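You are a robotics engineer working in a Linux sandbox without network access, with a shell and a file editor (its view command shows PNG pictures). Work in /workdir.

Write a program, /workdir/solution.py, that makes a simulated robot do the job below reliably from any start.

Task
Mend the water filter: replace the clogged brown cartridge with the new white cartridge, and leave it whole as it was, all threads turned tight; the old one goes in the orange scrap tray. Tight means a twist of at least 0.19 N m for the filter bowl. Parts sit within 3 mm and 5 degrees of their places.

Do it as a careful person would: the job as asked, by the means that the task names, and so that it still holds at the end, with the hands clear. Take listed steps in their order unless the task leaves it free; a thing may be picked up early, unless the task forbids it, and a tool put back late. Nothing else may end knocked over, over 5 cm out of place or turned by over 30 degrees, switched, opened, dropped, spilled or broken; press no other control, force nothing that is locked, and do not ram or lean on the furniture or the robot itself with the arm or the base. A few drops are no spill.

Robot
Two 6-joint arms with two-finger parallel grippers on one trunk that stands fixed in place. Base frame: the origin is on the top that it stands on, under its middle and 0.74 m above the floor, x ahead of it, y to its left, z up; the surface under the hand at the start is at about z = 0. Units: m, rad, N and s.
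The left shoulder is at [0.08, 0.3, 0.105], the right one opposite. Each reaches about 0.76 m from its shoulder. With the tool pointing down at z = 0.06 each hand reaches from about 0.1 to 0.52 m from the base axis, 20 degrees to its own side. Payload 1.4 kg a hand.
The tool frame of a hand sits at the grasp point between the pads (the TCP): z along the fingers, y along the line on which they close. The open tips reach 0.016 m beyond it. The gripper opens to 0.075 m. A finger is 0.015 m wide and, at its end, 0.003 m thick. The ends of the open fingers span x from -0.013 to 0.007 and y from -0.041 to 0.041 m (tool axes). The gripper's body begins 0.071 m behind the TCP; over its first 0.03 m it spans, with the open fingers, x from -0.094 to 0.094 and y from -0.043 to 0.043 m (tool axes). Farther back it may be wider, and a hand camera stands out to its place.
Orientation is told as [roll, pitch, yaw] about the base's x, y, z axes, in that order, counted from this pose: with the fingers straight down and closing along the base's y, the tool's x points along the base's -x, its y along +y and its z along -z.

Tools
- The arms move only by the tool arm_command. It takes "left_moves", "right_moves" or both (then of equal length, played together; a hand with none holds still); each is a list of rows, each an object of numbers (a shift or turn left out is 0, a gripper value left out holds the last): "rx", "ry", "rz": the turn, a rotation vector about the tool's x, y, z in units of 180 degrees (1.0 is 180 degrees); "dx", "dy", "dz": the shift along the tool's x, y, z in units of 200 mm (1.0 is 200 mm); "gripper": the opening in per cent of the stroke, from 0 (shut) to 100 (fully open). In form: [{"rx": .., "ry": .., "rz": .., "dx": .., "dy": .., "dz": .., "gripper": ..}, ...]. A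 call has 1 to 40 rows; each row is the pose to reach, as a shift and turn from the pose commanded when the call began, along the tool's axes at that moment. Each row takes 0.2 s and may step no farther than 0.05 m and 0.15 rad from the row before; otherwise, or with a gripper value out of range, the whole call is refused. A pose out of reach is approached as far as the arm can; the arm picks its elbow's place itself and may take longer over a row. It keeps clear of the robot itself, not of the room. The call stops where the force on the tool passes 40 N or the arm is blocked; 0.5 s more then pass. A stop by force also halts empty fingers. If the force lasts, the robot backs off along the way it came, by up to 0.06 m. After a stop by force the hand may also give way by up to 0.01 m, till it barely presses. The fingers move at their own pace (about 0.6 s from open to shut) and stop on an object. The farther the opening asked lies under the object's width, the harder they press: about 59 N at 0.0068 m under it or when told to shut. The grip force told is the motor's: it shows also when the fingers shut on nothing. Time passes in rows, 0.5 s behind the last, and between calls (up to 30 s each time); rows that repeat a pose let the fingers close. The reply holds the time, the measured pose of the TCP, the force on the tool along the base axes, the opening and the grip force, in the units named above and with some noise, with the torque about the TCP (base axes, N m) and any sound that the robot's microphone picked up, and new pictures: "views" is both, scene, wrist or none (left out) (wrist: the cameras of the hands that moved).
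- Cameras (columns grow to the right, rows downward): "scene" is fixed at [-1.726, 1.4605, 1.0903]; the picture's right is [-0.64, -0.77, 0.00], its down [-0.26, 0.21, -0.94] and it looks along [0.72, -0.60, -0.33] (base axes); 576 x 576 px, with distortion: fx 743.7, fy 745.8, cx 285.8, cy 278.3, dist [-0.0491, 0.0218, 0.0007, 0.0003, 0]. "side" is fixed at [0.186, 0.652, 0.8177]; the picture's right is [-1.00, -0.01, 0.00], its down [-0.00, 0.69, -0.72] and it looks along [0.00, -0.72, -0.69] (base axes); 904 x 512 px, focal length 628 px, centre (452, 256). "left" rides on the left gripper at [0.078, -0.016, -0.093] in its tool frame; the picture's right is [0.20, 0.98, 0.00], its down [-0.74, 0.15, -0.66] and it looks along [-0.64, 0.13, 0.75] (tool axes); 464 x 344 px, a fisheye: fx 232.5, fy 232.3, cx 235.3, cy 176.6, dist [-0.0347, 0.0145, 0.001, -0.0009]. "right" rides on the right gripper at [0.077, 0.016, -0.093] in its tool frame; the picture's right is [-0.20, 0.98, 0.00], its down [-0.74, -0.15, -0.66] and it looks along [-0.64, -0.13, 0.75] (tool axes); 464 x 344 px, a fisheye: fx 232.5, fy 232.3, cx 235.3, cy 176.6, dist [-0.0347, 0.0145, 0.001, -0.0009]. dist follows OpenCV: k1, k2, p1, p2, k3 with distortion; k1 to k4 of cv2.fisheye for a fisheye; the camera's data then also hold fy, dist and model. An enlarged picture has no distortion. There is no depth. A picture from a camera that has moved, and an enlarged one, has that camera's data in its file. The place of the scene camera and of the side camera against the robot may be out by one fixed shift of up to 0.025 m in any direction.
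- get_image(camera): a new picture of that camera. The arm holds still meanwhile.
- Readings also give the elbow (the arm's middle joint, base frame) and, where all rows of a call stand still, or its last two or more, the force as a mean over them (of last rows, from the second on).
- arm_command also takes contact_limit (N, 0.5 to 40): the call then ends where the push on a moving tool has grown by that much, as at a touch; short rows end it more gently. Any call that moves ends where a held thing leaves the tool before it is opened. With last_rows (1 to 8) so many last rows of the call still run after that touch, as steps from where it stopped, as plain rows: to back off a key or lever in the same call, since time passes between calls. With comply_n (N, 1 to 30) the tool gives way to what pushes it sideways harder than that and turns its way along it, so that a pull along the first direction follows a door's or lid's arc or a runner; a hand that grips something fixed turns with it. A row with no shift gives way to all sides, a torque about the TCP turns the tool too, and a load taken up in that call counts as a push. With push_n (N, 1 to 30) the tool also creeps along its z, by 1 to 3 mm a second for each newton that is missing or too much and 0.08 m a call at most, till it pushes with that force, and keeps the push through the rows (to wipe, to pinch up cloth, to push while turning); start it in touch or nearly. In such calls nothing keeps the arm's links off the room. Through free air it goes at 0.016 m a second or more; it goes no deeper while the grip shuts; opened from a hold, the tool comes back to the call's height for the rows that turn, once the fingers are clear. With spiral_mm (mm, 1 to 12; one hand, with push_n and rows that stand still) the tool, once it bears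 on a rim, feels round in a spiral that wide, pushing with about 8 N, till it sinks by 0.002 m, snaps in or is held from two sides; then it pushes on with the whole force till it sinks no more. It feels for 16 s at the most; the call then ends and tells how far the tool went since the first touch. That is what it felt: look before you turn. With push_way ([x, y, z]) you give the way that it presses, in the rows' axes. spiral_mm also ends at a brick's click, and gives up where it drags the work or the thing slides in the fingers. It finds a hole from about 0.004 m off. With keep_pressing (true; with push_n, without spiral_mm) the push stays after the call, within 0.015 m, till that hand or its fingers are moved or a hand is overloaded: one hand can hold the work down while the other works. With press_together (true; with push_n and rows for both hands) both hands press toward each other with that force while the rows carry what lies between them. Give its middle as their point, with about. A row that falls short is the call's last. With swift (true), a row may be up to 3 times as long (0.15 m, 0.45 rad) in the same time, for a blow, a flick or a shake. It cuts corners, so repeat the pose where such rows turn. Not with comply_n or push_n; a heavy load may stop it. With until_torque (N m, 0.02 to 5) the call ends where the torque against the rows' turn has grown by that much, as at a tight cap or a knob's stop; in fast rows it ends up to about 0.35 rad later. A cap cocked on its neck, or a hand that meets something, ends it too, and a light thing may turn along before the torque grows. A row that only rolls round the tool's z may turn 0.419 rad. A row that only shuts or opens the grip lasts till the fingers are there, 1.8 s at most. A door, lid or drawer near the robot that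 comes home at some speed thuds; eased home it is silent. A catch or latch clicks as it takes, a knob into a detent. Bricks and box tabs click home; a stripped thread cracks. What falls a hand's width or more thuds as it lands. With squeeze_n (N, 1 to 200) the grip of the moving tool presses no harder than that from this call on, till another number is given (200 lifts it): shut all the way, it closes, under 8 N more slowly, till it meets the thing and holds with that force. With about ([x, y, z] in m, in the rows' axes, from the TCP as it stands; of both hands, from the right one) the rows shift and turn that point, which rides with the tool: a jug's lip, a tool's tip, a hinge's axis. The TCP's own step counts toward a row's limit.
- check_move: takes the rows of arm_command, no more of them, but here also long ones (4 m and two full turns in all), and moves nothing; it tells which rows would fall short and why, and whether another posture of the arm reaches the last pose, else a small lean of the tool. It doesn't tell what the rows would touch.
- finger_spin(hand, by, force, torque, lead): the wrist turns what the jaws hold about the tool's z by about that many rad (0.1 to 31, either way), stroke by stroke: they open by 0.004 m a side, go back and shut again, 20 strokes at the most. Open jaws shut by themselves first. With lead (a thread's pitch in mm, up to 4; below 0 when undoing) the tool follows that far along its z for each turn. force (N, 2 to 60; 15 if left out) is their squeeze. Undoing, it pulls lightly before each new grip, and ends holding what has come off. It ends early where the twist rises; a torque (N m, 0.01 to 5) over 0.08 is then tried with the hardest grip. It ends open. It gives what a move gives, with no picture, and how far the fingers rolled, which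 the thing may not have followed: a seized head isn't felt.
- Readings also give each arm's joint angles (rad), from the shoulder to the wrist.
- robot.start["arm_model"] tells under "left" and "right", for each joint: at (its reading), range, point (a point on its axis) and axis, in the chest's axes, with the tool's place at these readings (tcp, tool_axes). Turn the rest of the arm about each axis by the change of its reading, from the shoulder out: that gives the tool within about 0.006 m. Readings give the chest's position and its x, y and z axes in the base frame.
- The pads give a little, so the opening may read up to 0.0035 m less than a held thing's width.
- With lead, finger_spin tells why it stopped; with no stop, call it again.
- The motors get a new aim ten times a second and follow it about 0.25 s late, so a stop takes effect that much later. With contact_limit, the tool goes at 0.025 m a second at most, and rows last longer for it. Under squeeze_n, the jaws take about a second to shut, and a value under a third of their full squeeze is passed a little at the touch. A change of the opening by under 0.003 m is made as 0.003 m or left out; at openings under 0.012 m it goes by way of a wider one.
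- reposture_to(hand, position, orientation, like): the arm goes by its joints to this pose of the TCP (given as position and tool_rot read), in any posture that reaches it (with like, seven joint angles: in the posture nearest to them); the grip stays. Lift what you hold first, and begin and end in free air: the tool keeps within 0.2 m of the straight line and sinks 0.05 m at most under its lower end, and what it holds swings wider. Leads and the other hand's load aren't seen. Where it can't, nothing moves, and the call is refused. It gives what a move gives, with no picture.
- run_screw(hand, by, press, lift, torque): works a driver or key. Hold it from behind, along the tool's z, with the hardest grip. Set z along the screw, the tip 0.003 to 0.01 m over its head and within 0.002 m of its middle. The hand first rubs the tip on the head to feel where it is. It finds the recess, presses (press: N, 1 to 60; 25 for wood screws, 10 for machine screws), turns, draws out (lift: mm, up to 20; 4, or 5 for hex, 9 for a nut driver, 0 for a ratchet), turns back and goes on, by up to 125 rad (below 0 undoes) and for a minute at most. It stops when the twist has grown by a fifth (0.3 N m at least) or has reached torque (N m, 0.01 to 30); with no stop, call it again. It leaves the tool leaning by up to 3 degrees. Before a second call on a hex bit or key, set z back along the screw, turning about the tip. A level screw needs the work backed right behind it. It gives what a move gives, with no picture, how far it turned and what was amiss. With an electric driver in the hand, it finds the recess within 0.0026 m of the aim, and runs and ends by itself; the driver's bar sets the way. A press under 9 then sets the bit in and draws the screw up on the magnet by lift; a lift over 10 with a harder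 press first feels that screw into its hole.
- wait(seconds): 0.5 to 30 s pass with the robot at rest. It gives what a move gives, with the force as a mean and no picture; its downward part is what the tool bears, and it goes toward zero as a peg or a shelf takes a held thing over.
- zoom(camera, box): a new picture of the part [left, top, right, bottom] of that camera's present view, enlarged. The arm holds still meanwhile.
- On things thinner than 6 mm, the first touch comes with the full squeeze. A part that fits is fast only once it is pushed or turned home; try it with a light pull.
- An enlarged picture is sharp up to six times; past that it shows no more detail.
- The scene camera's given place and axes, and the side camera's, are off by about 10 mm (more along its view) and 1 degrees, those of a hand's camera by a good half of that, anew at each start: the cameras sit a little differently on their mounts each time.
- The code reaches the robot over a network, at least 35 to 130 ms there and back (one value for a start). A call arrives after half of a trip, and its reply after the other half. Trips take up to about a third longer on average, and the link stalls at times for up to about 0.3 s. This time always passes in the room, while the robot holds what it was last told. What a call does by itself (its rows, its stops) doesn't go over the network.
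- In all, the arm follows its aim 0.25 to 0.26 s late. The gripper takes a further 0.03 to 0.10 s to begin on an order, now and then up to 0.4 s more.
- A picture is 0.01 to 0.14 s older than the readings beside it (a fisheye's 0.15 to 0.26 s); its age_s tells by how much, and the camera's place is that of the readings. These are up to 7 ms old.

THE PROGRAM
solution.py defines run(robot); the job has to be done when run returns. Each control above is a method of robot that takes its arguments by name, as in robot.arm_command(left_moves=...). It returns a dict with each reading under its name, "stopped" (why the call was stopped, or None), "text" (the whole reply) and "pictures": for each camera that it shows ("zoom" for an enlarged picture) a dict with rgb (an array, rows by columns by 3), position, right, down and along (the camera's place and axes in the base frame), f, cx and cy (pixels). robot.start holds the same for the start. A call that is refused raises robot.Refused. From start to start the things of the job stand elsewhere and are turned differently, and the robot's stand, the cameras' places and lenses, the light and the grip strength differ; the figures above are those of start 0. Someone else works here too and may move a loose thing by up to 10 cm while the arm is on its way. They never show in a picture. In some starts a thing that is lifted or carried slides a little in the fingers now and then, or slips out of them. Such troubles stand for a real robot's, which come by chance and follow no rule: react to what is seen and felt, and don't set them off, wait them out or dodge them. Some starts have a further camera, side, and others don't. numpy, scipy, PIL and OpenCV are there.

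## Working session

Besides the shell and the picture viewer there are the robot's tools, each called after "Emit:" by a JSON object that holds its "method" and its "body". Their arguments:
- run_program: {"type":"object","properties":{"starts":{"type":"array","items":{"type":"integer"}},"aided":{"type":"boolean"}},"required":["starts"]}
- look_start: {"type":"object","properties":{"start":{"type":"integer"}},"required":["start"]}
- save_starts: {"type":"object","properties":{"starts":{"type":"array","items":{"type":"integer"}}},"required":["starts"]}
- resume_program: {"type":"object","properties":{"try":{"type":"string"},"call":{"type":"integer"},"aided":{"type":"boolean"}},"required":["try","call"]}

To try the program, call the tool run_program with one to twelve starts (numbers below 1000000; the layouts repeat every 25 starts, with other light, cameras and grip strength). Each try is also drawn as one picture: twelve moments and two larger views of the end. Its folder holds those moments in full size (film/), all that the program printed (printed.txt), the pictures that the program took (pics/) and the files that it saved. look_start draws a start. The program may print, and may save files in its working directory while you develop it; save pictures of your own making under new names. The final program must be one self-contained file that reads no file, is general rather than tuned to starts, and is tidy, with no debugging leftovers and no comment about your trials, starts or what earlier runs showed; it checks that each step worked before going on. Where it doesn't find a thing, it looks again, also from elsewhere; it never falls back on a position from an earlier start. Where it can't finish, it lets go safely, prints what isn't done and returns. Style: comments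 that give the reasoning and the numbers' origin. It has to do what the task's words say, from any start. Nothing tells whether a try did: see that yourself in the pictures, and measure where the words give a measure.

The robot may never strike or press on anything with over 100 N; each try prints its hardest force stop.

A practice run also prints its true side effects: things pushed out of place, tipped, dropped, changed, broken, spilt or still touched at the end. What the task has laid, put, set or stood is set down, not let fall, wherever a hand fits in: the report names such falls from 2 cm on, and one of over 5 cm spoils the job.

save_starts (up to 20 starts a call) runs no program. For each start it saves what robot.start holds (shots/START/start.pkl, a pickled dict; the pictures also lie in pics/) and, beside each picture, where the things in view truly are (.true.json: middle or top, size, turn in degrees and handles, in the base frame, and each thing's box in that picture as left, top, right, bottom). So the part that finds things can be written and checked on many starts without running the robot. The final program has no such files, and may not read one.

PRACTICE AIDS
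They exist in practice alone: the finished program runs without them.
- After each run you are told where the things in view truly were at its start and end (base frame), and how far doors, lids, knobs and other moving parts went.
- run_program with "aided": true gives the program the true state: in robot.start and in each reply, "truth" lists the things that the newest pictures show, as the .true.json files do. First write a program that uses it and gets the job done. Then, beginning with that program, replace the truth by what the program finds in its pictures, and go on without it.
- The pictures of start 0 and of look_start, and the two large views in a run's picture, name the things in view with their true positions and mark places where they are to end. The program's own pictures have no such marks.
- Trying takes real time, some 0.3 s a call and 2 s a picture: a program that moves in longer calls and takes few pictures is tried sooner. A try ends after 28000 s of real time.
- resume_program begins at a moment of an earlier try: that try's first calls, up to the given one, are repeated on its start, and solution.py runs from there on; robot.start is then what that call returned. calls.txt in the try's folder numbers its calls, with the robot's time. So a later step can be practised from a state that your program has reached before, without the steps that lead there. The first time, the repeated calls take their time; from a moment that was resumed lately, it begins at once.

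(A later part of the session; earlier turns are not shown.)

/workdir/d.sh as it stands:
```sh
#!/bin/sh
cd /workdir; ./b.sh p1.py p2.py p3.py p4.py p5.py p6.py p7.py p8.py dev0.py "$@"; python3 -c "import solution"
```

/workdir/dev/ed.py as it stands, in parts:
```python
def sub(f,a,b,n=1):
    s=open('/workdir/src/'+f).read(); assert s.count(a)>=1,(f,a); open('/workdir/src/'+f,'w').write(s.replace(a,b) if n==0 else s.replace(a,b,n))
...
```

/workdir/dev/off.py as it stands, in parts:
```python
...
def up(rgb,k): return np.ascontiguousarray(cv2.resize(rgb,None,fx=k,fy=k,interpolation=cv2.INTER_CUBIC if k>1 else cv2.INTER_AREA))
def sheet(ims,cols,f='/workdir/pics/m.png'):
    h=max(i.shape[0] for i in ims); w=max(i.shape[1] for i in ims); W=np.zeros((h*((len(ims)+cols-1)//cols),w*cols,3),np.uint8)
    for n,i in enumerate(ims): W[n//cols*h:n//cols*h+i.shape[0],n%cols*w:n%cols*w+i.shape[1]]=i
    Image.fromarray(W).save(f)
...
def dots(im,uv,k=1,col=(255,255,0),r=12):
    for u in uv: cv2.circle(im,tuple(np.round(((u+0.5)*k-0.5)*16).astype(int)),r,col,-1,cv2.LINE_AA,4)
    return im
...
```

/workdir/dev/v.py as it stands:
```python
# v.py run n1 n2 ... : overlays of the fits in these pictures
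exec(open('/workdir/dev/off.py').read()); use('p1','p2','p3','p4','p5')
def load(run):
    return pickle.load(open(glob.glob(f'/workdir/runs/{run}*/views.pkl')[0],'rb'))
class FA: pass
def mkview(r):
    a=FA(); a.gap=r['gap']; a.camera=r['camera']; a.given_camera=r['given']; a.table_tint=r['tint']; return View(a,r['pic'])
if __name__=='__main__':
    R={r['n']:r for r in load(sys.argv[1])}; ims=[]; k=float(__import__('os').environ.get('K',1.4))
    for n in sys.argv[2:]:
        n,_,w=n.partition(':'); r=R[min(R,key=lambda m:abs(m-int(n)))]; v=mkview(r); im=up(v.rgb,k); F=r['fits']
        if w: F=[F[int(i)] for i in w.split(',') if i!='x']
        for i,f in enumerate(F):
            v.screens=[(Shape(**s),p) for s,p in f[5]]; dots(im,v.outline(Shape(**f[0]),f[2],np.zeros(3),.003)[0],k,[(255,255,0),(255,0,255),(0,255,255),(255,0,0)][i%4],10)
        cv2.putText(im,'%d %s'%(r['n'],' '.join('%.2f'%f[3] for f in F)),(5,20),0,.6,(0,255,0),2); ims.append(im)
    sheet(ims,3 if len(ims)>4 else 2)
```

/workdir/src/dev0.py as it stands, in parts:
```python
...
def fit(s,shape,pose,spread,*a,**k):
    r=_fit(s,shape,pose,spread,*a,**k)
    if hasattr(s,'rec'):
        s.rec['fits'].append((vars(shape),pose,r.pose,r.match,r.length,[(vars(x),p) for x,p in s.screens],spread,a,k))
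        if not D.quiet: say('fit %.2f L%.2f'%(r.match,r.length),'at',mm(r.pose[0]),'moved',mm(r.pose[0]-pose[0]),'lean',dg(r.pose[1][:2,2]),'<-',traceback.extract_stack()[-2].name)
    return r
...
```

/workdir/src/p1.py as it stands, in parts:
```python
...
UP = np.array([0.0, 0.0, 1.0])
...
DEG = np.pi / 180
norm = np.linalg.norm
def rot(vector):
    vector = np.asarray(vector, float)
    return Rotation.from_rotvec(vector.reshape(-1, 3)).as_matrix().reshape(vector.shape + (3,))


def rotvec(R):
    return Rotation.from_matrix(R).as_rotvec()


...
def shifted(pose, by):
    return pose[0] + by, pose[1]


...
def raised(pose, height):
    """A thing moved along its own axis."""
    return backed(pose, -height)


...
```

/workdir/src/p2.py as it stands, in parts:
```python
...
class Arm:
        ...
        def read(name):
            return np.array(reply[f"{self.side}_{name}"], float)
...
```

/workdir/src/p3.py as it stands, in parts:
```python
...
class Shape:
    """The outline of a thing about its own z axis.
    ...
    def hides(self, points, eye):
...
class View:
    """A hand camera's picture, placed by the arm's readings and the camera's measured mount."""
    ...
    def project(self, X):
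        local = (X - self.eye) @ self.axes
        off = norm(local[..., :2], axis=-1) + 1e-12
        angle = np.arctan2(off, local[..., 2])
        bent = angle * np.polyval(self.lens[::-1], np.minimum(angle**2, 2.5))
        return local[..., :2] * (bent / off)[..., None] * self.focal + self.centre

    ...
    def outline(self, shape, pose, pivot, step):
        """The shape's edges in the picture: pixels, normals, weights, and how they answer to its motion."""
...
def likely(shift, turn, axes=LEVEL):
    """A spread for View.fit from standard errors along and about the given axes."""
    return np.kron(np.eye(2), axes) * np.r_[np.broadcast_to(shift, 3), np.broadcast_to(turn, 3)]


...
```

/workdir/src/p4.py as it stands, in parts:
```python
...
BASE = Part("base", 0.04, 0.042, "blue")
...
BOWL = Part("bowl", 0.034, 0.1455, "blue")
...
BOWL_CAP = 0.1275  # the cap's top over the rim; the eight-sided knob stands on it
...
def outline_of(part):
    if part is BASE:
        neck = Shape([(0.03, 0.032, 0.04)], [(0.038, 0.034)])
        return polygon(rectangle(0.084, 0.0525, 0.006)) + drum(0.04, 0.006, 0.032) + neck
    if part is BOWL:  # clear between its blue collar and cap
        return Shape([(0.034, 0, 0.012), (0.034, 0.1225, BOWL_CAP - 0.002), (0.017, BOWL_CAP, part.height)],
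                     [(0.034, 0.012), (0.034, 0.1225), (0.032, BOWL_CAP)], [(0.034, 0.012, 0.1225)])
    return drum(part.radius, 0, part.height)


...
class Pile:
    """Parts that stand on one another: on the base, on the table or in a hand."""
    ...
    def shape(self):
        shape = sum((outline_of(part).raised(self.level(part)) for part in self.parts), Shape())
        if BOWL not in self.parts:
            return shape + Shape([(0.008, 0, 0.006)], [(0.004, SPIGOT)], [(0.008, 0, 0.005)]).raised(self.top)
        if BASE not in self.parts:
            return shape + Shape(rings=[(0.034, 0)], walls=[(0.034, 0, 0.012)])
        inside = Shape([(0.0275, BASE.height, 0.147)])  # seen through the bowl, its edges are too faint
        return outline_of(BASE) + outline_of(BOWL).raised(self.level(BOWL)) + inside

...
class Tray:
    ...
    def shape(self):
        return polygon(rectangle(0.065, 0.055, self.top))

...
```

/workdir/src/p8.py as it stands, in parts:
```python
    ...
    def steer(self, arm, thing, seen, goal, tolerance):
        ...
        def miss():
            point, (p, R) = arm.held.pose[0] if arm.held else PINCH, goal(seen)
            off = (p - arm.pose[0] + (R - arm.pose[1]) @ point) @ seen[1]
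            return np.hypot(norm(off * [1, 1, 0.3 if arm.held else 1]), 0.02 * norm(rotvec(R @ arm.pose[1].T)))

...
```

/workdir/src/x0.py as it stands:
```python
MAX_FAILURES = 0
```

View /workdir/pics/m.png

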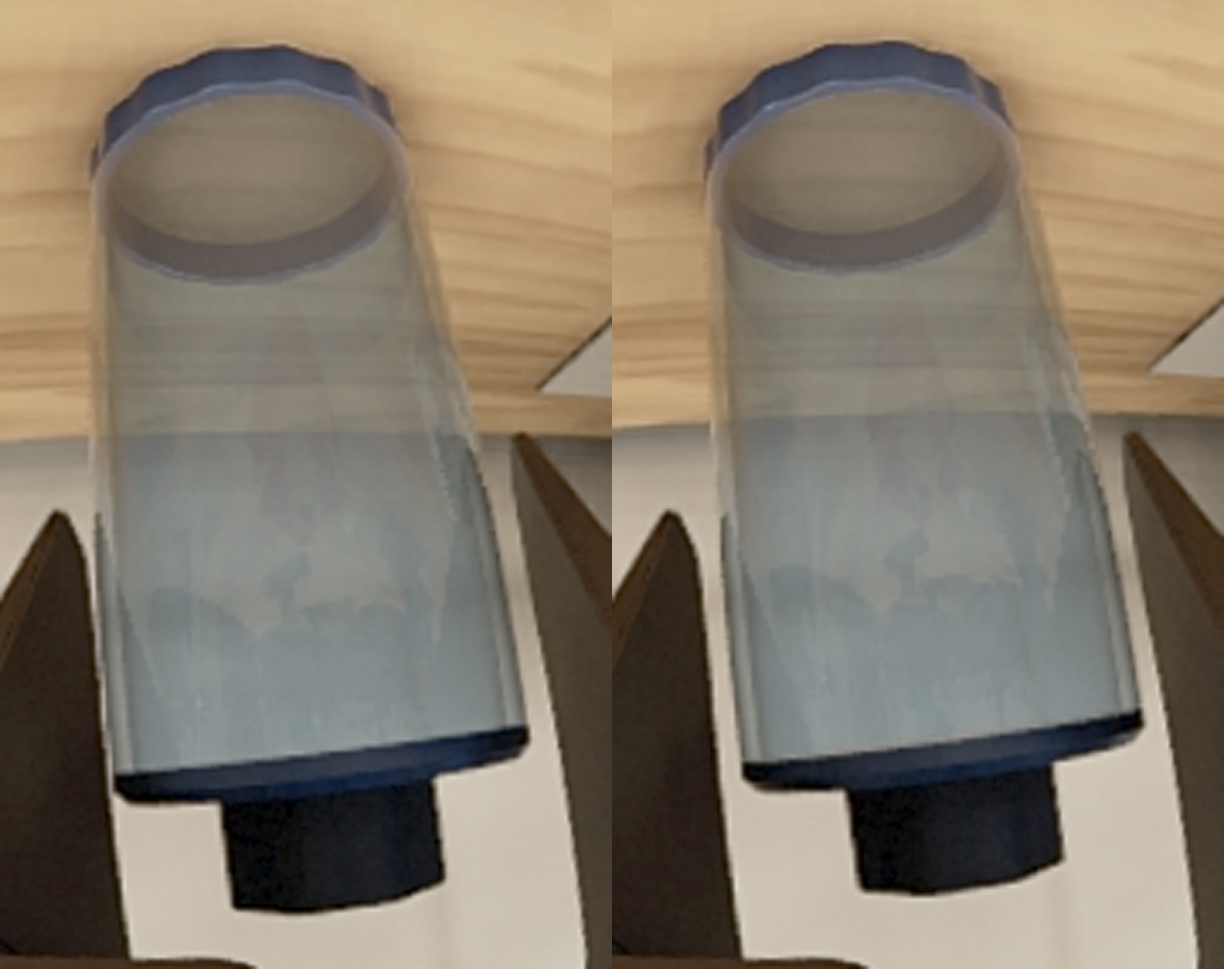

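```bash
cd /workdir && grep -n "bowl\|STEP" runs/022_start4/dev.txt | grep -v LOOK | cut -c1-140 | head -30; cat > dev/b1.py <<'E'
exec(open('/workdir/dev/v.py').read().split("if __name__")[0])
base=Pile([BOWL]).shape()
knob=Shape(rings=[(0.0177,BOWL.height)],walls=[(0.0177,BOWL_CAP,BOWL.height)])
def mk(inner,kn,capr):
    s=Shape([(0.0305,0.0125,0.013)][:0]+[(0.034,0.1225,BOWL_CAP-0.002),(0.017,BOWL_CAP,BOWL.height)],[(0.034,0.1225),capr],[(0.034,0.012,0.1225),(0.034,0,0.012)])
    s=s+Shape([(0.034,0,0.012)],[(0.034,0),(0.034,0.012)])
    if inner: s=s+Shape(rings=[(0.031,0.012)])
    return s+knob if kn else s
V={'base':base,'knob':mk(0,1,(0.032,BOWL_CAP)),'knob+inner':mk(1,1,(0.032,BOWL_CAP))}
rng=np.random.default_rng(1)
for run in ('023_start4','022_start4'):
  for r in load(run):
    F=[f for f in r['fits'] if len(f[0]['rings'])==len(base.rings) and f[0]['rings'][0]==base.rings[0] and not f[0]['lines']]
    if not F or r['n']<20: continue
    f=F[0]; v=mkview(r); out='%d'%r['n']
    for name,s in V.items():
        P=[]
        for k in range(8):
            p0=(f[2][0]+rng.normal(size=3)*0.002,rot(rng.normal(size=3)*0.008)@f[2][1]); g=v.fit(s,p0,likely(0.003,0.012),0.07*UP); P.append(np.r_[g.pose[0]*1000,g.match])
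        P=np.array(P); out+=' | %s %s sd %.1f m %.2f'%(name[:0],np.round(np.median(P[:,:3],0),1),norm(P[:,:3].std(0)),P[:,3].mean())
    print(out)
E
python3 dev/b1.py
```

```text
33:  41   85.9  STEP ['bas+bro+low+res+upp+car+str+bow', 'whi'] [None, None]
683: 354  407.4  STEP ['bas+bro+low+res+upp+car+str+bow', 'whi'] [None, None]
721: 372  432.1   < parting bowl
818: 403  454.9  STEP ['bas+bro+low+res+upp+car+str', 'whi'] [None, 'bow']
868: 426  481.2  STEP ['bas+bro+low+res+upp+car+str', 'whi', 'bow'] [None, None]
929: 449  505.1  STEP ['bas+bro+low', 'whi', 'bow'] [None, 'res+upp+car+str']
981: 473  531.7  STEP ['bas+bro+low', 'whi', 'bow', 'res+upp+car+str'] [None, None]
1028: 494  556.3  STEP ['bas', 'whi', 'bow', 'res+upp+car+str'] ['bro+low', None]
1102: 526  588.9  STEP ['bas', 'whi', 'bow', 'res+upp+car+str'] ['low', 'bro']
1137: 542  612.9  STEP ['bas', 'whi', 'bow', 'res+upp+car+str'] ['low', None]
651 |  [ 488.3 -112.9   -0.2] sd 0.7 m 0.64 |  [ 488.2 -112.9    0.1] sd 0.2 m 0.68 |  [ 487.8 -113.     0.3] sd 0.2 m 0.68
653 |  [ 487.9 -115.1    0.1] sd 0.2 m 0.65 |  [ 487.9 -115.1    0.3] sd 0.1 m 0.69 |  [ 487.5 -115.1    0.3] sd 0.1 m 0.68
655 |  [ 490.9 -115.3   -2.8] sd 2.9 m 0.64 |  [ 487.8 -116.6    1.9] sd 2.0 m 0.63 |  [ 487.5 -116.6    1.9] sd 0.0 m 0.63
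657 |  [ 487.4 -116.3    3.2] sd 2.6 m 0.62 |  [ 487.5 -116.     2.4] sd 2.7 m 0.60 |  [ 490.7 -114.8   -1.6] sd 2.7 m 0.64
659 |  [ 490.3 -113.3   -1.1] sd 0.1 m 0.70 |  [ 490.4 -113.4   -1.1] sd 0.1 m 0.67 |  [ 490.6 -113.3   -1.1] sd 1.9 m 0.66
661 |  [ 489.9 -114.3   -2.4] sd 2.5 m 0.53 |  [ 486.9 -115.5    1.8] sd 2.6 m 0.52 |  [ 486.5 -115.5    1.8] sd 2.5 m 0.55
663 |  [ 490.1 -116.2   -2.9] sd 2.7 m 0.54 |  [ 487.  -117.3    1.3] sd 2.4 m 0.54 |  [ 486.7 -117.3    1.3] sd 1.9 m 0.56
372 |  [163.6 131.7  73.8] sd 0.2 m 0.62 |  [163.6 131.7  73.8] sd 0.2 m 0.63 |  [163.8 131.4  73.8] sd 0.1 m 0.59
374 |  [162.9 132.   74.5] sd 0.2 m 0.63 |  [163.  131.9  74.5] sd 0.1 m 0.64 |  [163.  131.7  74.5] sd 0.2 m 0.58
376 |  [159.9 133.2  78.1] sd 0.2 m 0.64 |  [159.9 133.2  78.1] sd 0.1 m 0.65 |  [160.  133.   78.1] sd 0.2 m 0.60
378 |  [161.  131.3 107.4] sd 0.1 m 0.63 |  [160.9 131.3 107.4] sd 0.1 m 0.64 |  [161.  131.  107.3] sd 0.1 m 0.58
380 |  [160.3 131.  103.7] sd 0.1 m 0.66 |  [160.3 131.  103.7] sd 0.1 m 0.66 |  [160.3 130.8 103.7] sd 0.1 m 0.61
382 |  [160.3 131.  102.6] sd 0.1 m 0.65 |  [160.3 131.  102.6] sd 0.1 m 0.65 |  [160.3 130.7 102.6] sd 0.1 m 0.57
384 |  [161.9 132.  103.9] sd 0.1 m 0.67 |  [161.8 132.  103.9] sd 0.1 m 0.67 |  [161.8 131.8 103.8] sd 0.1 m 0.60
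386 |  [163.5 132.4 106.1] sd 0.1 m 0.66 |  [163.5 132.4 106.1] sd 0.1 m 0.66 |  [163.5 132.2 106.1] sd 0.1 m 0.59
388 |  [163.8 132.  136.3] sd 0.1 m 0.68 |  [163.8 132.  136.3] sd 0.1 m 0.69 |  [163.7 132.  136.3] sd 0.0 m 0.64
390 |  [161.5 129.9 131.6] sd 0.1 m 0.62 |  [161.5 130.  131.6] sd 0.1 m 0.62 |  [161.4 130.  131.6] sd 0.1 m 0.58
392 |  [159.9 130.1 131. ] sd 0.1 m 0.62 |  [159.8 130.2 131. ] sd 0.1 m 0.63 |  [159.8 130.  131. ] sd 0.1 m 0.57
394 |  [159.9 129.9 131.5] sd 0.2 m 0.63 |  [159.9 130.  131.5] sd 0.1 m 0.63 |  [159.9 129.9 131.5] sd 0.1 m 0.57
396 |  [160.  131.8 132.1] sd 0.1 m 0.62 |  [160.  131.8 132.1] sd 0.1 m 0.62 |  [160.  131.8 132.1] sd 0.1 m 0.57
398 |  [159.9 132.  160.4] sd 0.1 m 0.64 |  [159.9 131.9 160.4] sd 0.1 m 0.64 |  [159.9 131.9 160.4] sd 0.1 m 0.65
400 |  [159.  130.6 157.2] sd 0.1 m 0.61 |  [159.  130.7 157.2] sd 0.1 m 0.62 |  [158.9 130.6 157.2] sd 0.1 m 0.62
402 |  [163.2 133.4 157.1] sd 0.1 m 0.62 |  [163.2 133.4 157.1] sd 0.1 m 0.62 |  [163.1 133.3 157.1] sd 0.1 m 0.63
406 |  [ 486.4 -118.    44. ] sd 0.6 m 0.53 |  [ 486.3 -118.1   44. ] sd 0.1 m 0.53 |  [ 485.9 -118.2   43.9] sd 0.1 m 0.57
426 |  [ 487.7 -113.3   -1.7] sd 0.5 m 0.66 |  [ 487.6 -113.3   -1.5] sd 1.2 m 0.62 |  [ 486.7 -113.6    0.7] sd 0.4 m 0.64
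```

```bash
cd /workdir && cat > dev/b2.py <<'E'
exec(open('/workdir/dev/v.py').read().split("if __name__")[0])
R={r['n']:r for r in load('023_start4')}; ims=[]
s=Shape([(0.034,0,0.012)],[(0.034,0),(0.034,0.012)],[(0.034,0.012,0.1225),(0.034,0,0.012)])+Shape([(0.034,0.1225,BOWL_CAP-0.002),(0.017,BOWL_CAP,BOWL.height)],[(0.0177,BOWL.height)],[(0.0177,BOWL_CAP,BOWL.height)])
full=s+Shape(rings=[(0.034,0.1225),(0.032,BOWL_CAP),(0.031,0.012)])
for n in (653,655):
    r=R[n]; v=mkview(r); g=v.fit(s,r['fits'][0][2],likely(0.003,0.012),0.07*UP); print(g.pose[0],g.match)
    k=6; im=up((255*(v.rgb/255.)**0.6).astype(np.uint8),k); dots(im,v.outline(full,g.pose,np.zeros(3),.003)[0],k,(255,255,0),20)
    c=v.project(g.pose[0]+np.array([0.006,0.132])[:,None]*g.pose[1][:,2]).astype(int)
    for (x,y) in c: y=max(y,42); ims.append(im[(y-42)*k:(y+42)*k,(x-66)*k:(x+66)*k])
sheet(ims,2)
E
python3 dev/b2.py
```

```text
[ 0.4877 -0.1153  0.0004] 0.6547578559102817
[ 0.488  -0.1166  0.0016] 0.5574908305926856
```

View /workdir/pics/m.png

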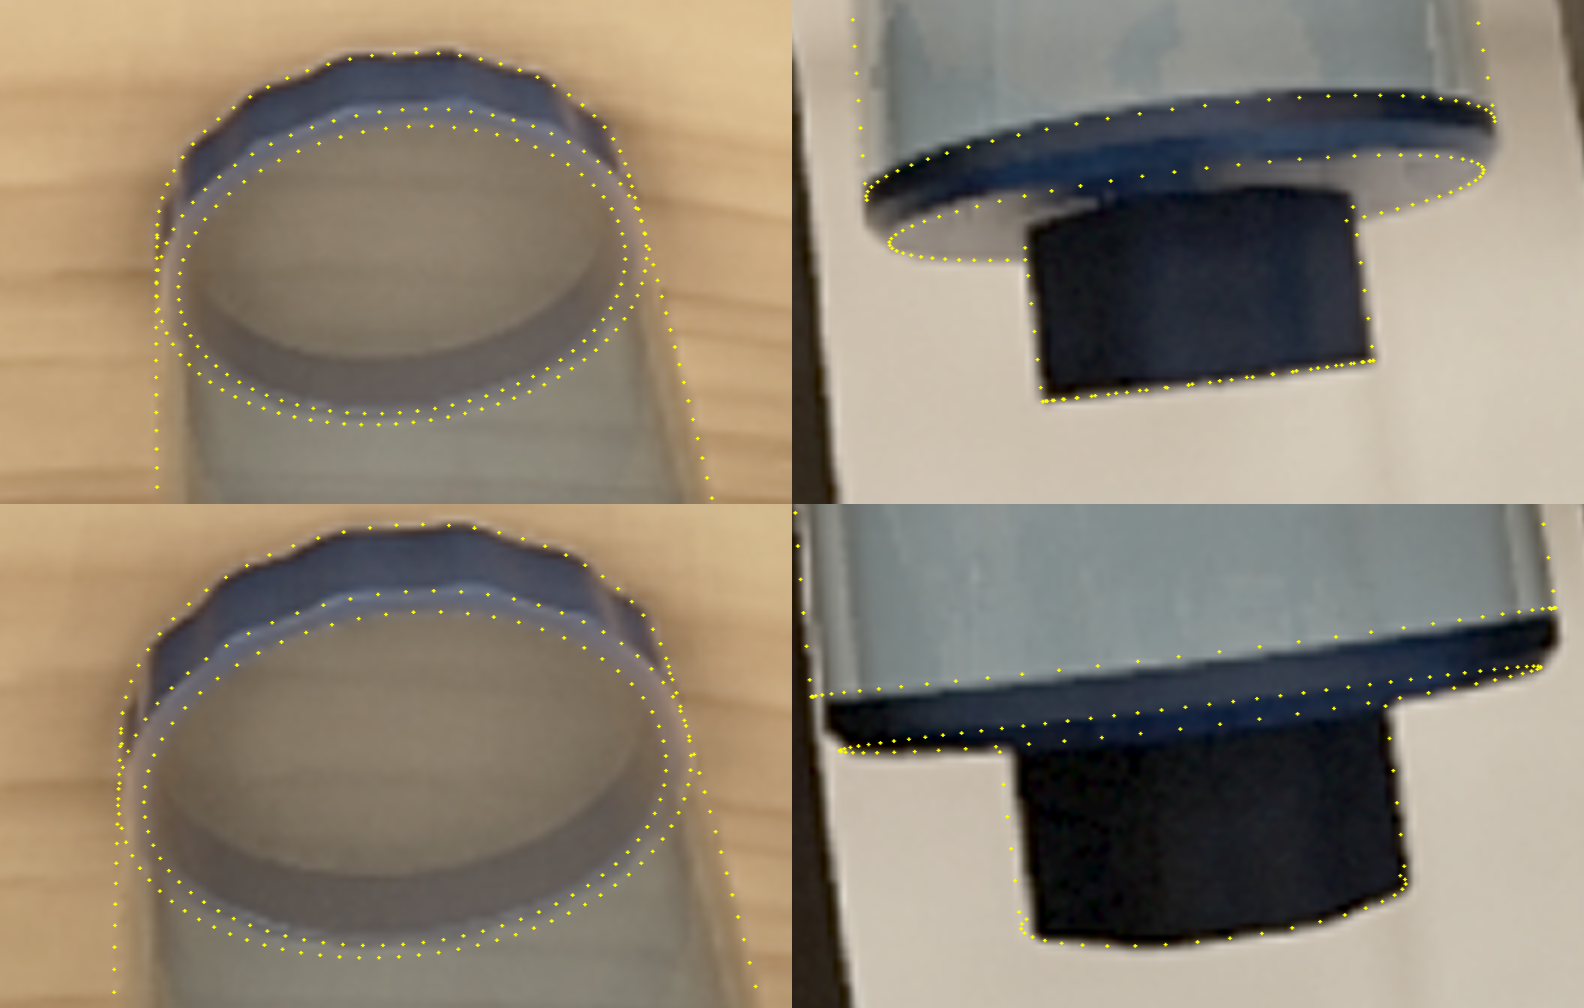

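```bash
cd /workdir && cat > dev/b3.py <<'E'
exec(open('/workdir/dev/v.py').read().split("if __name__")[0])
old=View.shows
def mkshows(grow,far):
  def shows(self, X):
        pixels = self.project(X)
        shown = ((pixels > 4) & (pixels < np.array(self.rgb.shape[1::-1]) - 5)).all(-1)
        shown &= norm((pixels - self.centre) / self.focal, axis=-1) < 1.07
        eye, local = ((Y - self.tool[0]) @ self.tool[1] for Y in (self.eye, X))
        for faces in self.hand:
            rate = (local - eye) @ faces[:, :3].T
            crossing = -(faces[:, :3] @ eye + faces[:, 3]-grow) / (rate + 1e-12)
            shown &= np.where(rate < 0, crossing, 0).max(-1) > np.where(rate < 0, far, crossing).min(-1).clip(None, far)
        for shape, (p, R) in self.screens:
            shown &= ~shape.hides((X - p) @ R, (self.eye - p) @ R)
        return shown
  return shows
base=Pile([BOWL]).shape()
knob=Shape(rings=[(0.0177,BOWL.height)],walls=[(0.0177,BOWL_CAP,BOWL.height)])
def mk(r,inner):
    s=Shape([(0.034,0.1225,BOWL_CAP-0.002),(0.017,BOWL_CAP,BOWL.height)],[(r,0.1225),(r-0.002,BOWL_CAP)],[(r,0.012,0.1225)])
    s=s+Shape([(0.034,0,0.012)],[(0.034,0)],[(0.034,0,0.012)])
    return s+Shape(rings=[(inner,0.012)])+knob
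V={'base':(base,old),'mask':(base,mkshows(0.002,9)),'k':(mk(0.034,0.034),mkshows(0.002,9)),'k33':(mk(0.0333,0.0305),mkshows(0.002,9))}
rng=np.random.default_rng(1)
for run in ('023_start4','022_start4'):
  for r in load(run):
    F=[f for f in r['fits'] if len(f[0]['rings'])==len(base.rings) and f[0]['rings'][0]==base.rings[0] and not f[0]['lines']]
    if not F or r['n']<20 or 374<r['n']<400: continue
    f=F[0]; v=mkview(r); out='%d'%r['n']
    for name,(s,sh) in V.items():
        P=[]; View.shows=sh
        for k in range(8):
            p0=(f[2][0]+rng.normal(size=3)*0.002,rot(rng.normal(size=3)*0.008)@f[2][1]); g=v.fit(s,p0,likely(0.003,0.012),0.07*UP); P.append(np.r_[g.pose[0]*1000,g.match])
        P=np.array(P); out+=' |%s sd %.1f m %.2f'%(np.round(np.median(P[:,:3],0),1),norm(P[:,:3].std(0)),P[:,3].mean())
    print(out)
E
python3 dev/b3.py | sed 's/  */ /g'
```

```text
651 |[ 488.3 -112.9 -0.2] sd 0.7 m 0.64 |[ 488.4 -112.8 -0.8] sd 0.9 m 0.66 |[ 488.2 -112.9 0.3] sd 0.2 m 0.69 |[ 488. -112.8 0.6] sd 0.1 m 0.72
653 |[ 487.9 -115.1 0.2] sd 0.3 m 0.65 |[ 487.9 -115.1 0.2] sd 0.3 m 0.65 |[ 487.9 -115.1 0.3] sd 0.1 m 0.67 |[ 487.4 -115.1 0.5] sd 0.1 m 0.71
655 |[ 489.3 -115.9 -0.4] sd 3.0 m 0.64 |[ 487.8 -116.5 2. ] sd 2.6 m 0.63 |[ 488.1 -116.5 1.9] sd 2.5 m 0.64 |[ 487.5 -116.2 1.9] sd 0.1 m 0.77
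657 |[ 488.9 -115.6 0.8] sd 3.0 m 0.64 |[ 490.5 -115. -1.6] sd 2.9 m 0.64 |[ 490.5 -114.9 -1.6] sd 2.9 m 0.62 |[ 487. -116.1 3.2] sd 0.1 m 0.66
659 |[ 490.4 -113.4 -1.1] sd 0.1 m 0.69 |[ 490.4 -113.4 -1.1] sd 2.0 m 0.65 |[ 490.4 -113.3 -1.1] sd 0.1 m 0.64 |[ 486.7 -114.6 3.7] sd 2.0 m 0.67
661 |[ 489.9 -114.4 -2.5] sd 2.5 m 0.54 |[ 489.9 -114.3 -2.4] sd 1.8 m 0.57 |[ 486.8 -115.5 1.8] sd 2.6 m 0.56 |[ 486.5 -115.2 1.9] sd 1.7 m 0.68
663 |[ 486.8 -117.1 0.9] sd 2.7 m 0.57 |[ 488.5 -116.8 -0.8] sd 2.8 m 0.55 |[ 486.9 -117.4 1.4] sd 0.1 m 0.57 |[ 486.6 -117. 1.4] sd 0.1 m 0.69
372 |[163.7 131.7 73.8] sd 0.2 m 0.62 |[163.8 131.5 73.8] sd 0.3 m 0.58 |[163.8 131.5 73.8] sd 0.2 m 0.58 |[163. 131.6 73.9] sd 0.1 m 0.61
374 |[162.9 132. 74.5] sd 0.1 m 0.63 |[163. 131.8 74.5] sd 0.3 m 0.59 |[163. 131.8 74.5] sd 0.1 m 0.60 |[162.3 131.7 74.6] sd 0.1 m 0.61
400 |[159. 130.6 157.2] sd 0.1 m 0.61 |[159. 130.5 157.2] sd 0.1 m 0.59 |[159. 130.4 157.2] sd 0.1 m 0.59 |[158.4 130.3 157.3] sd 0.1 m 0.65
402 |[163.2 133.4 157.1] sd 0.1 m 0.62 |[163.2 133.3 157.1] sd 0.1 m 0.59 |[163.2 133.3 157.1] sd 0.1 m 0.59 |[162.5 133.3 157.2] sd 0.1 m 0.65
406 |[ 486.3 -118.1 44. ] sd 0.1 m 0.52 |[ 486.3 -118.1 44. ] sd 0.1 m 0.48 |[ 486.3 -118.2 44. ] sd 0.1 m 0.50 |[ 485.9 -118. 44.1] sd 0.1 m 0.64
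426 |[ 487.5 -113.3 -1.5] sd 0.3 m 0.65 |[ 487.6 -113.4 -1.6] sd 0.4 m 0.66 |[ 487.1 -113.5 -0.9] sd 1.0 m 0.64 |[ 486.8 -113.4 1. ] sd 0.2 m 0.71
```

```bash
cd /workdir && grep -h -A8 '"filter bowl"' shots/0/pics/*side*.true.json | tr -d ' \n' | cut -c1-300; echo; nproc; cat > dev/b4.py <<'E'
exec(open('/workdir/dev/b3.py').read().split("V={")[0])
from multiprocessing import Pool
View.shows=mkshows(0.002,9)
def mk2(q):
    s=Shape([(q['cap'],q['capz'],BOWL_CAP-0.002),(0.017,BOWL_CAP,q['top'])],[(q['cap'],q['capz']),(q['lid'],q['lidz']),(q['knob'],q['top'])],[(q['wall'],0.012,q['capz']),(q['knob'],BOWL_CAP,q['top'])])
    return s+Shape([(q['col'],0,q['colz'])],[(q['col'],0),(q['inner'],q['colz'])],[(q['col'],0,q['colz'])])
q=dict(cap=.0333,capz=.1225,top=.1455,lid=.0313,lidz=.1275,knob=.0177,wall=.0333,col=.034,colz=.012,inner=.0305)
S=[]
for run in ('023_start4','022_start4'):
  for r in load(run):
    F=[f for f in r['fits'] if len(f[0]['rings'])==len(base.rings) and f[0]['rings'][0]==base.rings[0] and not f[0]['lines']]
    if not F or r['n']<20 or 374<r['n']<400: continue
    v=mkview(r); G=[v.fit(mk2(q),shifted(F[0][2],np.array(d)/1000),likely(0.003,0.012),0.07*UP) for d in([0,0,0],[-3,0,4],[3,0,-4])]; S.append((v,max(G,key=lambda g:g.match).pose))
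def sc(q): return np.mean([v.fit(mk2(q),p,likely(0.001,0.005),0.07*UP).match for v,p in S])
with Pool() as P:
  for it in range(2):
    for k in q:
        if k=='top': continue
        d=np.array([-8,-4,0,4,8])*1e-4; s=P.map(sc,[dict(q,**{k:q[k]+x}) for x in d]); c=np.polyfit(d,s,2); x=np.clip(-c[1]/2/c[0],-8e-4,8e-4) if c[0]<0 else d[np.argmax(s)]
        q[k]+=x; print(k,round(q[k]*1000,2),np.round(s,3))
E
time python3 dev/b4.py
```

```text
{"time_s":0.0,"things":[{"name":"whitecartridge","centre":[0.204,-0.325,0.016],"size":[0.052,0.052,0.032],"yaw":175.0,"tilt":0,"foot_top_z":[0.0,0.032],"box":[425,198,444,224]},{"name":"meshscreen","centre":[0.165,-0.17,0.076],"size":[0.055,0.055,0.017],"yaw":-90.0,"tilt":0,"foot_top_z":[0.067,0.084

2
cap 33.61 [0.676 0.688 0.69  0.692 0.69 ]
capz 122.78 [0.624 0.671 0.691 0.686 0.681]
lid 31.87 [0.686 0.687 0.692 0.692 0.691]
lidz 127.59 [0.653 0.672 0.689 0.689 0.662]
knob 17.36 [0.684 0.69  0.691 0.67  0.654]
wall 33.3 [0.65  0.686 0.691 0.68  0.652]
col 33.28 [0.714 0.706 0.692 0.675 0.63 ]
colz 11.7 [0.709 0.716 0.712 0.704 0.695]
inner 30.6 [0.674 0.696 0.719 0.712 0.688]
cap 34.01 [0.71  0.712 0.716 0.717 0.715]
capz 122.81 [0.68  0.714 0.716 0.71  0.688]
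lid 31.15 [0.716 0.716 0.716 0.711 0.711]
lidz 127.61 [0.69  0.7   0.717 0.716 0.685]
knob 17.3 [0.706 0.712 0.716 0.717 0.697]
wall 33.26 [0.677 0.705 0.719 0.703 0.667]
col 33.54 [0.688 0.699 0.718 0.718 0.707]
colz 11.56 [0.711 0.72  0.721 0.715 0.699]
inner 30.63 [0.676 0.704 0.719 0.711 0.68 ]
real	1m40.861s
user	3m18.677s
sys	0m0.526s
```

```bash
cd /workdir && python3 - <<'E'
import json,glob
for t in json.load(open(glob.glob('shots/0/pics/*side*.true.json')[0]))['things']: print(t['name'],t.get('size'),t.get('foot_top_z'))
E
cat > dev/b5.py <<'E'
exec(open('/workdir/dev/b3.py').read().split("V={")[0])
from multiprocessing import Pool
new=mkshows(0.0015,9)
def one(a):
    r,f=a; v=mkview(r); v.screens=[(Shape(**s),p) for s,p in f[5]]; View.shows=new
    g=v.fit(Shape(**f[0]),f[1],f[6],*f[7],**f[8]); c=np.array([0,0,np.mean([z for _,z in f[0]['rings']] or [0])])
    return r['n'],len(f[0]['rings']),f[3],g.match,f[4],g.length,(g.pose[0]+g.pose[1]@c-f[2][0]-f[2][1]@c)*1000,norm(rotvec(g.pose[1]@f[2][1].T))/DEG
J=[(r,f) for run in('022_start4','023_start4') for r in load(run) if r['n']>41 and not 60<r['n']<340 for f in r['fits']]
with Pool() as P: O=P.map(one,J)
print(len(O),np.mean([o[2] for o in O]),np.mean([o[3] for o in O]),np.percentile([norm(o[6]) for o in O],[50,90,99]))
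for o in O:
    if norm(o[6])>0.6 or o[7]>1 or o[2]-o[3]>0.08: print(o[0],o[1],'m %.2f %.2f L %.2f %.2f'%o[2:6],o[6].round(1),'%.1f'%o[7])
E
python3 dev/b5.py
```

```text
white cartridge [0.052, 0.052, 0.032] [0.0, 0.032]
mesh screen [0.055, 0.055, 0.017] [0.067, 0.084]
resin cartridge [0.052, 0.052, 0.032] [0.077, 0.109]
mesh screen [0.055, 0.055, 0.017] [0.102, 0.119]
carbon cartridge [0.052, 0.052, 0.032] [0.112, 0.144]
top strainer [0.055, 0.055, 0.018] [0.137, 0.155]
filter bowl [0.068, 0.068, 0.145] [0.034, 0.18]
clogged brown cartridge [0.052, 0.052, 0.032] [0.042, 0.074]
orange scrap tray [0.116, 0.096] None
filter leaflet [0.42, 0.193, 0.265] [0.0, 0.265]
orange scrap tray [0.13, 0.11, 0.028] [0.0, 0.028]
247 0.6947931459718343 0.6999789384929174 [0.041  0.249  0.6725]
448 16 m 0.51 0.50 L 1.37 1.26 [0.4 0.4 1.5] 1.4
448 5 m 0.75 0.88 L 0.21 0.14 [ 0.8 -0.4 -0. ] 0.1
631 7 m 0.81 0.87 L 0.36 0.22 [-0.1  0.6  0. ] 0.1
631 5 m 0.22 0.26 L 0.35 0.35 [-0.5  0.1 -0.5] 0.1
```

```bash
cd /workdir && cat > dev/b6.py <<'E'
exec(open('/workdir/dev/b3.py').read().split("V={")[0])
from multiprocessing import Pool
View.shows=mkshows(0.0015,9)
inside = Shape([(0.0275, BASE.height, 0.147)])
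def mk(col,kn,colr=0.0335):
    s=Shape([(0.0335,0,0.012),(0.034,0.1228,BOWL_CAP-0.002),(0.017,BOWL_CAP,0.1455)],[(0.034,0.1228),(0.0315,BOWL_CAP)],[(0.0333,0.012,0.1228)])
    s=s+Shape(rings=[(c,0.0117) for c in col])
    if kn&1: s=s+Shape(rings=[(0.0176,0.1455)])
    if kn&2: s=s+Shape(walls=[(0.0176,BOWL_CAP,0.1455)])
    return s
V={'old':outline_of(BOWL),'a':mk([.0335],0),'b':mk([.0306],0),'c':mk([.0335],3),'d':mk([.0306],3),'e':mk([.0306],2)}
def one(a):
    r,f=a; v=mkview(r); v.screens=[(Shape(**s),p) for s,p in f[5]]; lv=[d for d in f[0]['drums'] if abs(d[0]-.034)<1e-6][0][1]; o=[]
    for s in V.values():
        g=v.fit(outline_of(BASE)+s.raised(lv)+inside,f[1],f[6],*f[7],**f[8]); c=0.165*UP
        o.append([g.match,norm(g.pose[0]+g.pose[1]@c-f[2][0]-f[2][1]@c)*1000])
    return r['n'],np.array(o)
for run in('022_start4','022_start6'):
  J=[(r,f) for r in load(run) if r['n']>41 for f in r['fits'] if f[0]['lines'] and any(abs(d[0]-.034)<1e-6 for d in f[0]['drums'])]
  with Pool() as P: O=P.map(one,J)
  A=np.array([o for _,o in O]); print(len(A),list(V)); print(A[:,:,0].mean(0),A[:,:,0].min(0)); print(np.median(A[:,:,1],0),A[:,:,1].max(0))
  for n,o in O[:3]+O[-7:]: print(n,o[:,0].round(2),o[:,1].round(1))
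E
python3 dev/b6.py
```

```text
97 ['old', 'a', 'b', 'c', 'd', 'e']
[0.5862 0.596  0.5834 0.6212 0.6191 0.5925] [0.4894 0.5162 0.5134 0.5346 0.5254 0.511 ]
[0.0368 2.0861 2.0627 2.4801 2.5109 2.0541] [0.7041 2.8396 2.3813 2.9861 3.0743 2.4115]
45 [0.51 0.58 0.55 0.6  0.59 0.56] [0.  2.5 1.6 2.  1.1 1.2]
47 [0.52 0.57 0.54 0.54 0.56 0.52] [0.  2.8 1.8 1.8 1.1 1.9]
49 [0.6  0.55 0.51 0.56 0.55 0.51] [0.  2.2 2.2 2.2 2.2 2.1]
360 [0.65 0.67 0.66 0.69 0.68 0.67] [0.  1.1 1.  0.8 0.8 0.8]
362 [0.7  0.72 0.72 0.73 0.73 0.72] [0.  0.8 0.6 0.6 0.6 0.6]
364 [0.71 0.76 0.76 0.73 0.71 0.75] [0.  1.  0.8 0.8 0.7 0.8]
366 [0.75 0.78 0.78 0.78 0.76 0.77] [0.  0.8 0.8 0.8 0.9 0.9]
368 [0.74 0.79 0.78 0.79 0.79 0.79] [0.5 0.5 0.4 0.5 0.4 0.4]
370 [0.72 0.77 0.76 0.78 0.77 0.77] [0.7 0.3 0.3 0.3 0.3 0.3]
372 [0.51 0.58 0.56 0.53 0.53 0.57] [0.3 1.1 1.2 1.1 2.2 1. ]
2 ['old', 'a', 'b', 'c', 'd', 'e']
[0.5584 0.535  0.5689 0.6245 0.6289 0.6354] [0.4822 0.4299 0.427  0.5821 0.5837 0.5585]
[0.     5.0474 5.3431 3.1324 3.4468 3.6635] [0.     6.0838 6.017  3.6538 4.1891 4.7703]
45 [0.48 0.43 0.43 0.58 0.58 0.56] [0.  6.1 6.  2.6 2.7 2.6]
51 [0.63 0.64 0.71 0.67 0.67 0.71] [0.  4.  4.7 3.7 4.2 4.8]
45 [0.48 0.43 0.43 0.58 0.58 0.56] [0.  6.1 6.  2.6 2.7 2.6]
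51 [0.63 0.64 0.71 0.67 0.67 0.71] [0.  4.  4.7 3.7 4.2 4.8]
```

```bash
cd /workdir && cat > dev/b7.py <<'E'
exec(open('/workdir/dev/b6.py').read().split("def one")[0])
R={r['n']:r for r in load('022_start4')}; ims=[]
for n in (51,):
  r=R[min(R,key=lambda m:abs(m-n))]; f=r['fits'][0]; v=mkview(r); lv=[d for d in f[0]['drums'] if abs(d[0]-.034)<1e-6][0][1]
  for key in ('old','d'):
    s=outline_of(BASE)+V[key].raised(lv)+inside; g=v.fit(s,f[1],f[6],*f[7],**f[8]); print(g.pose[0],g.pose[0]+g.pose[1]@(0.165*UP),g.match)
    k=4; im=up((255*(v.rgb/255.)**0.6).astype(np.uint8),k); dots(im,v.outline(s+V['d'].raised(lv) if 0 else s,g.pose,np.zeros(3),.003)[0],k,(255,255,0),18); ims.append(im[0:270*k,135*k:335*k])
sheet(ims,2)
E
python3 dev/b7.py
```

```text
[0.177  0.114  0.0029] [0.1673 0.1169 0.1676] 0.5730087807785056
[0.1758 0.1157 0.0038] [0.167  0.1189 0.1685] 0.5416034024395808
```

View /workdir/pics/m.png

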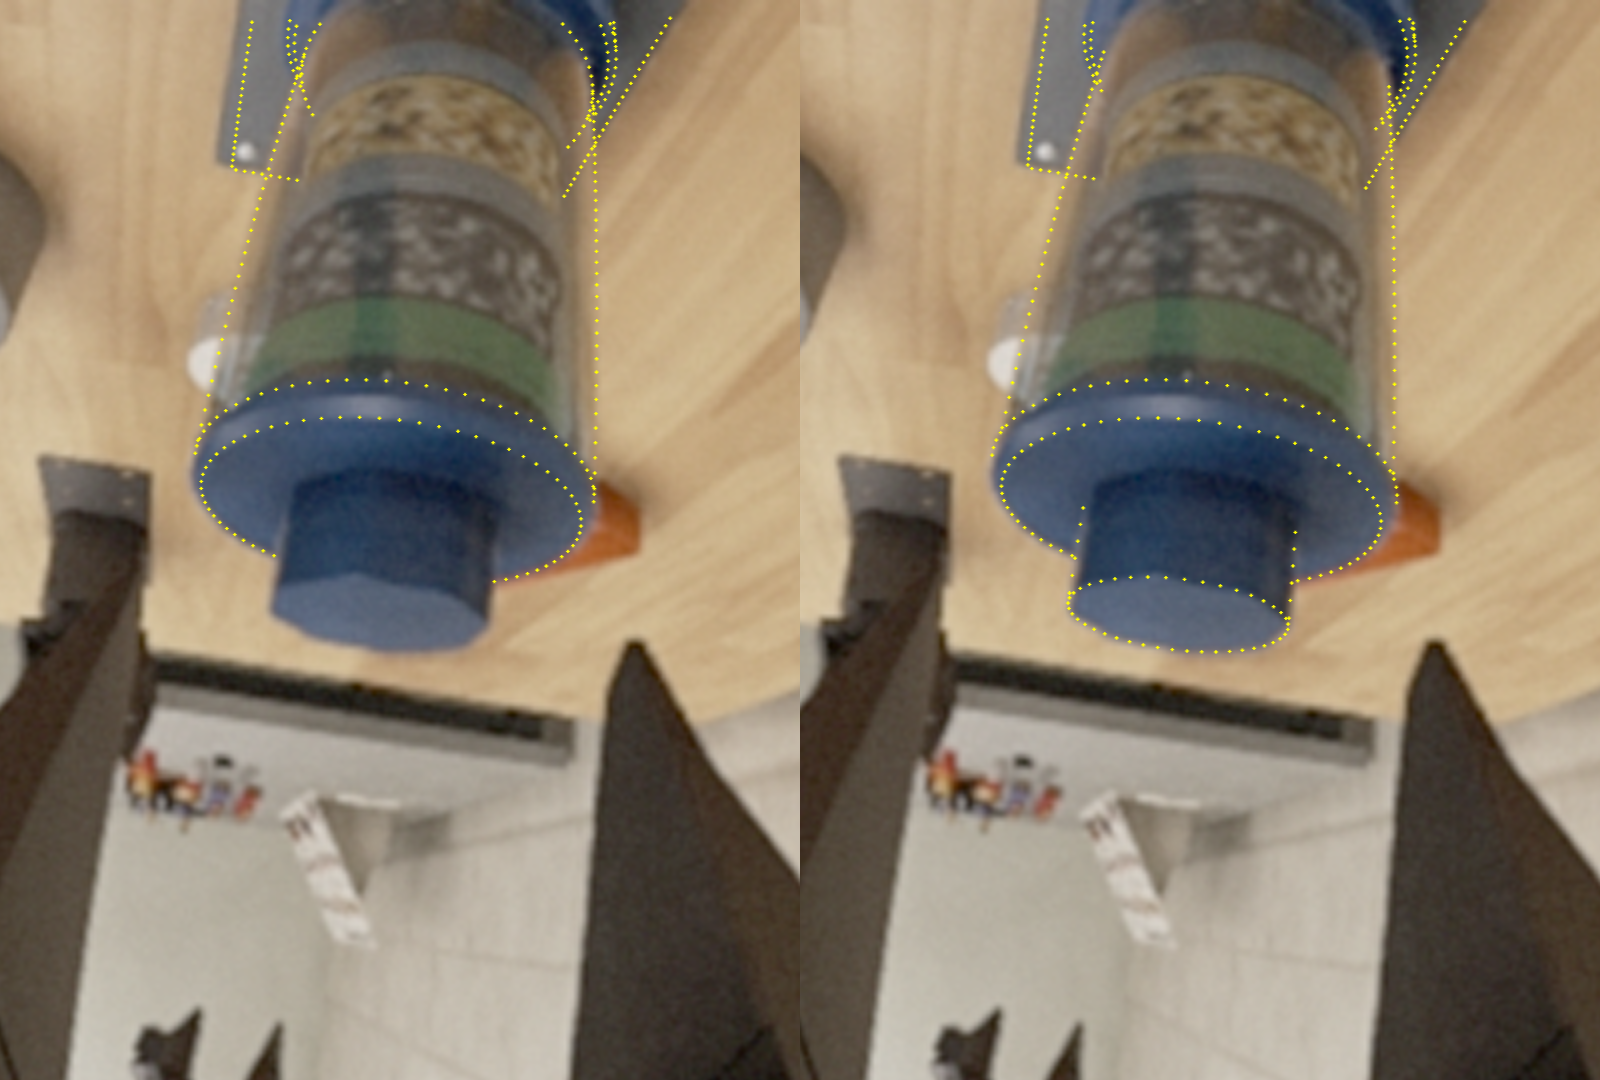

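```bash
cd /workdir && cat dev/ed.py && python3 - <<'E'
exec(open('dev/ed.py').read())
sub('p4.py','''        return Shape([(0.034, 0, 0.012), (0.034, 0.1225, BOWL_CAP - 0.002), (0.017, BOWL_CAP, part.height)],
                     [(0.034, 0.012), (0.034, 0.1225), (0.032, BOWL_CAP)], [(0.034, 0.012, 0.1225)])''','''        return Shape([(0.0335, 0, 0.012), (0.034, 0.1228, BOWL_CAP - 0.002), (0.017, BOWL_CAP, part.height)],
                     [(0.0306, 0.0117), (0.034, 0.1228), (0.0315, BOWL_CAP), (0.0176, part.height)],
                     [(0.0333, 0.012, 0.1228), (0.0176, BOWL_CAP, part.height)])''')
sub('p4.py','Shape(rings=[(0.034, 0)], walls=[(0.034, 0, 0.012)])','Shape(rings=[(0.0335, 0)], walls=[(0.0335, 0, 0.012)])')
sub('p3.py','''        for faces in self.hand:
            rate = (local - eye) @ faces[:, :3].T
            crossing = -(faces[:, :3] @ eye + faces[:, 3]) / (rate + 1e-12)
            shown &= np.where(rate < 0, crossing, 0).max(-1) > np.where(rate < 0, 1, crossing).min(-1).clip(None, 1)''','''        for faces in self.hand:  # with a margin, or its strong edges would be taken for a faint one beside them
            rate = (local - eye) @ faces[:, :3].T
            crossing = (0.0015 - faces[:, :3] @ eye - faces[:, 3]) / (rate + 1e-12)
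            shown &= np.where(rate < 0, crossing, 0).max(-1) > np.where(rate < 0, np.inf, crossing).min(-1)''')
sub('p8.py','0.3 if arm.held else 1','0.3 if arm.held or BOWL in thing.parts else 1')
E
./d.sh x0.py; ls runs/023_start4; echo /workdir/runs/023_start4/state_647.pkl > resume.txt
```

```text
def sub(f,a,b,n=1):
    s=open('/workdir/src/'+f).read(); assert s.count(a)>=1,(f,a); open('/workdir/src/'+f,'w').write(s.replace(a,b) if n==0 else s.replace(a,b,n))
def func(f,name,text,indent='    '):
    """replace def name up to the next thing at the same or lower indent"""
    import re
    s=open('/workdir/src/'+f).read(); m=re.search(r'^%sdef %s\(.*?(?=\n\n+(?:%s)?\S|\Z)'%(indent,name,indent),s,re.S|re.M); assert m,name
    tail=s[m.end():]; open('/workdir/src/'+f,'w').write(s[:m.start()]+text.strip('\n')+(tail if tail else '\n'))
calls.txt
dev.txt
film
film.png
pics
printed.txt
solution.py
state_542.pkl
state_577.pkl
state_598.pkl
state_613.pkl
state_632.pkl
state_647.pkl
views.pkl
```

Emit:
{"method": "resume_program", "body": {"try": "023_start4", "call": 647, "aided": true}}

```text
start 4: the program ran to its end; ended at 1011 s after 189 calls; force stops 0; side effects: none; picture: runs/024_start4/film.png
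truly, at the start (base frame, m): white cartridge middle [0.139, -0.047, 0.016], turned 175.0 degrees; mesh screen middle [0.165, 0.13, 0.076], turned -90.0 degrees; resin cartridge middle [0.165, 0.13, 0.093], turned -90.0 degrees; mesh screen middle [0.165, 0.13, 0.111], turned -90.0 degrees; carbon cartridge middle [0.165, 0.13, 0.128], turned -90.0 degrees; top strainer middle [0.165, 0.13, 0.146], turned -90.0 degrees; filter bowl middle [0.165, 0.13, 0.107], turned -90.0 degrees; clogged brown cartridge middle [0.165, 0.13, 0.058], turned -90.0 degrees; orange scrap tray top [0.274, -0.156, 0.004], turned -119.0 degrees; filter leaflet middle [0.489, 0.22, 0.133], turned -89.0 degrees; orange scrap tray middle [0.274, -0.156, 0.014], turned -119.0 degrees
truly, at the end (base frame, m): white cartridge middle [0.165, 0.129, 0.058], turned -178.0 degrees; mesh screen middle [0.165, 0.13, 0.076], turned -93.0 degrees; resin cartridge middle [0.165, 0.129, 0.093], turned -92.0 degrees; mesh screen middle [0.165, 0.129, 0.111], turned -92.0 degrees; carbon cartridge middle [0.164, 0.129, 0.128], turned -92.0 degrees; top strainer middle [0.164, 0.129, 0.146], turned -92.0 degrees; filter bowl middle [0.165, 0.13, 0.107], turned -41.0 degrees; clogged brown cartridge middle [0.273, -0.153, 0.02], turned 63.0 degrees; orange scrap tray top [0.274, -0.156, 0.004], turned -119.0 degrees
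```

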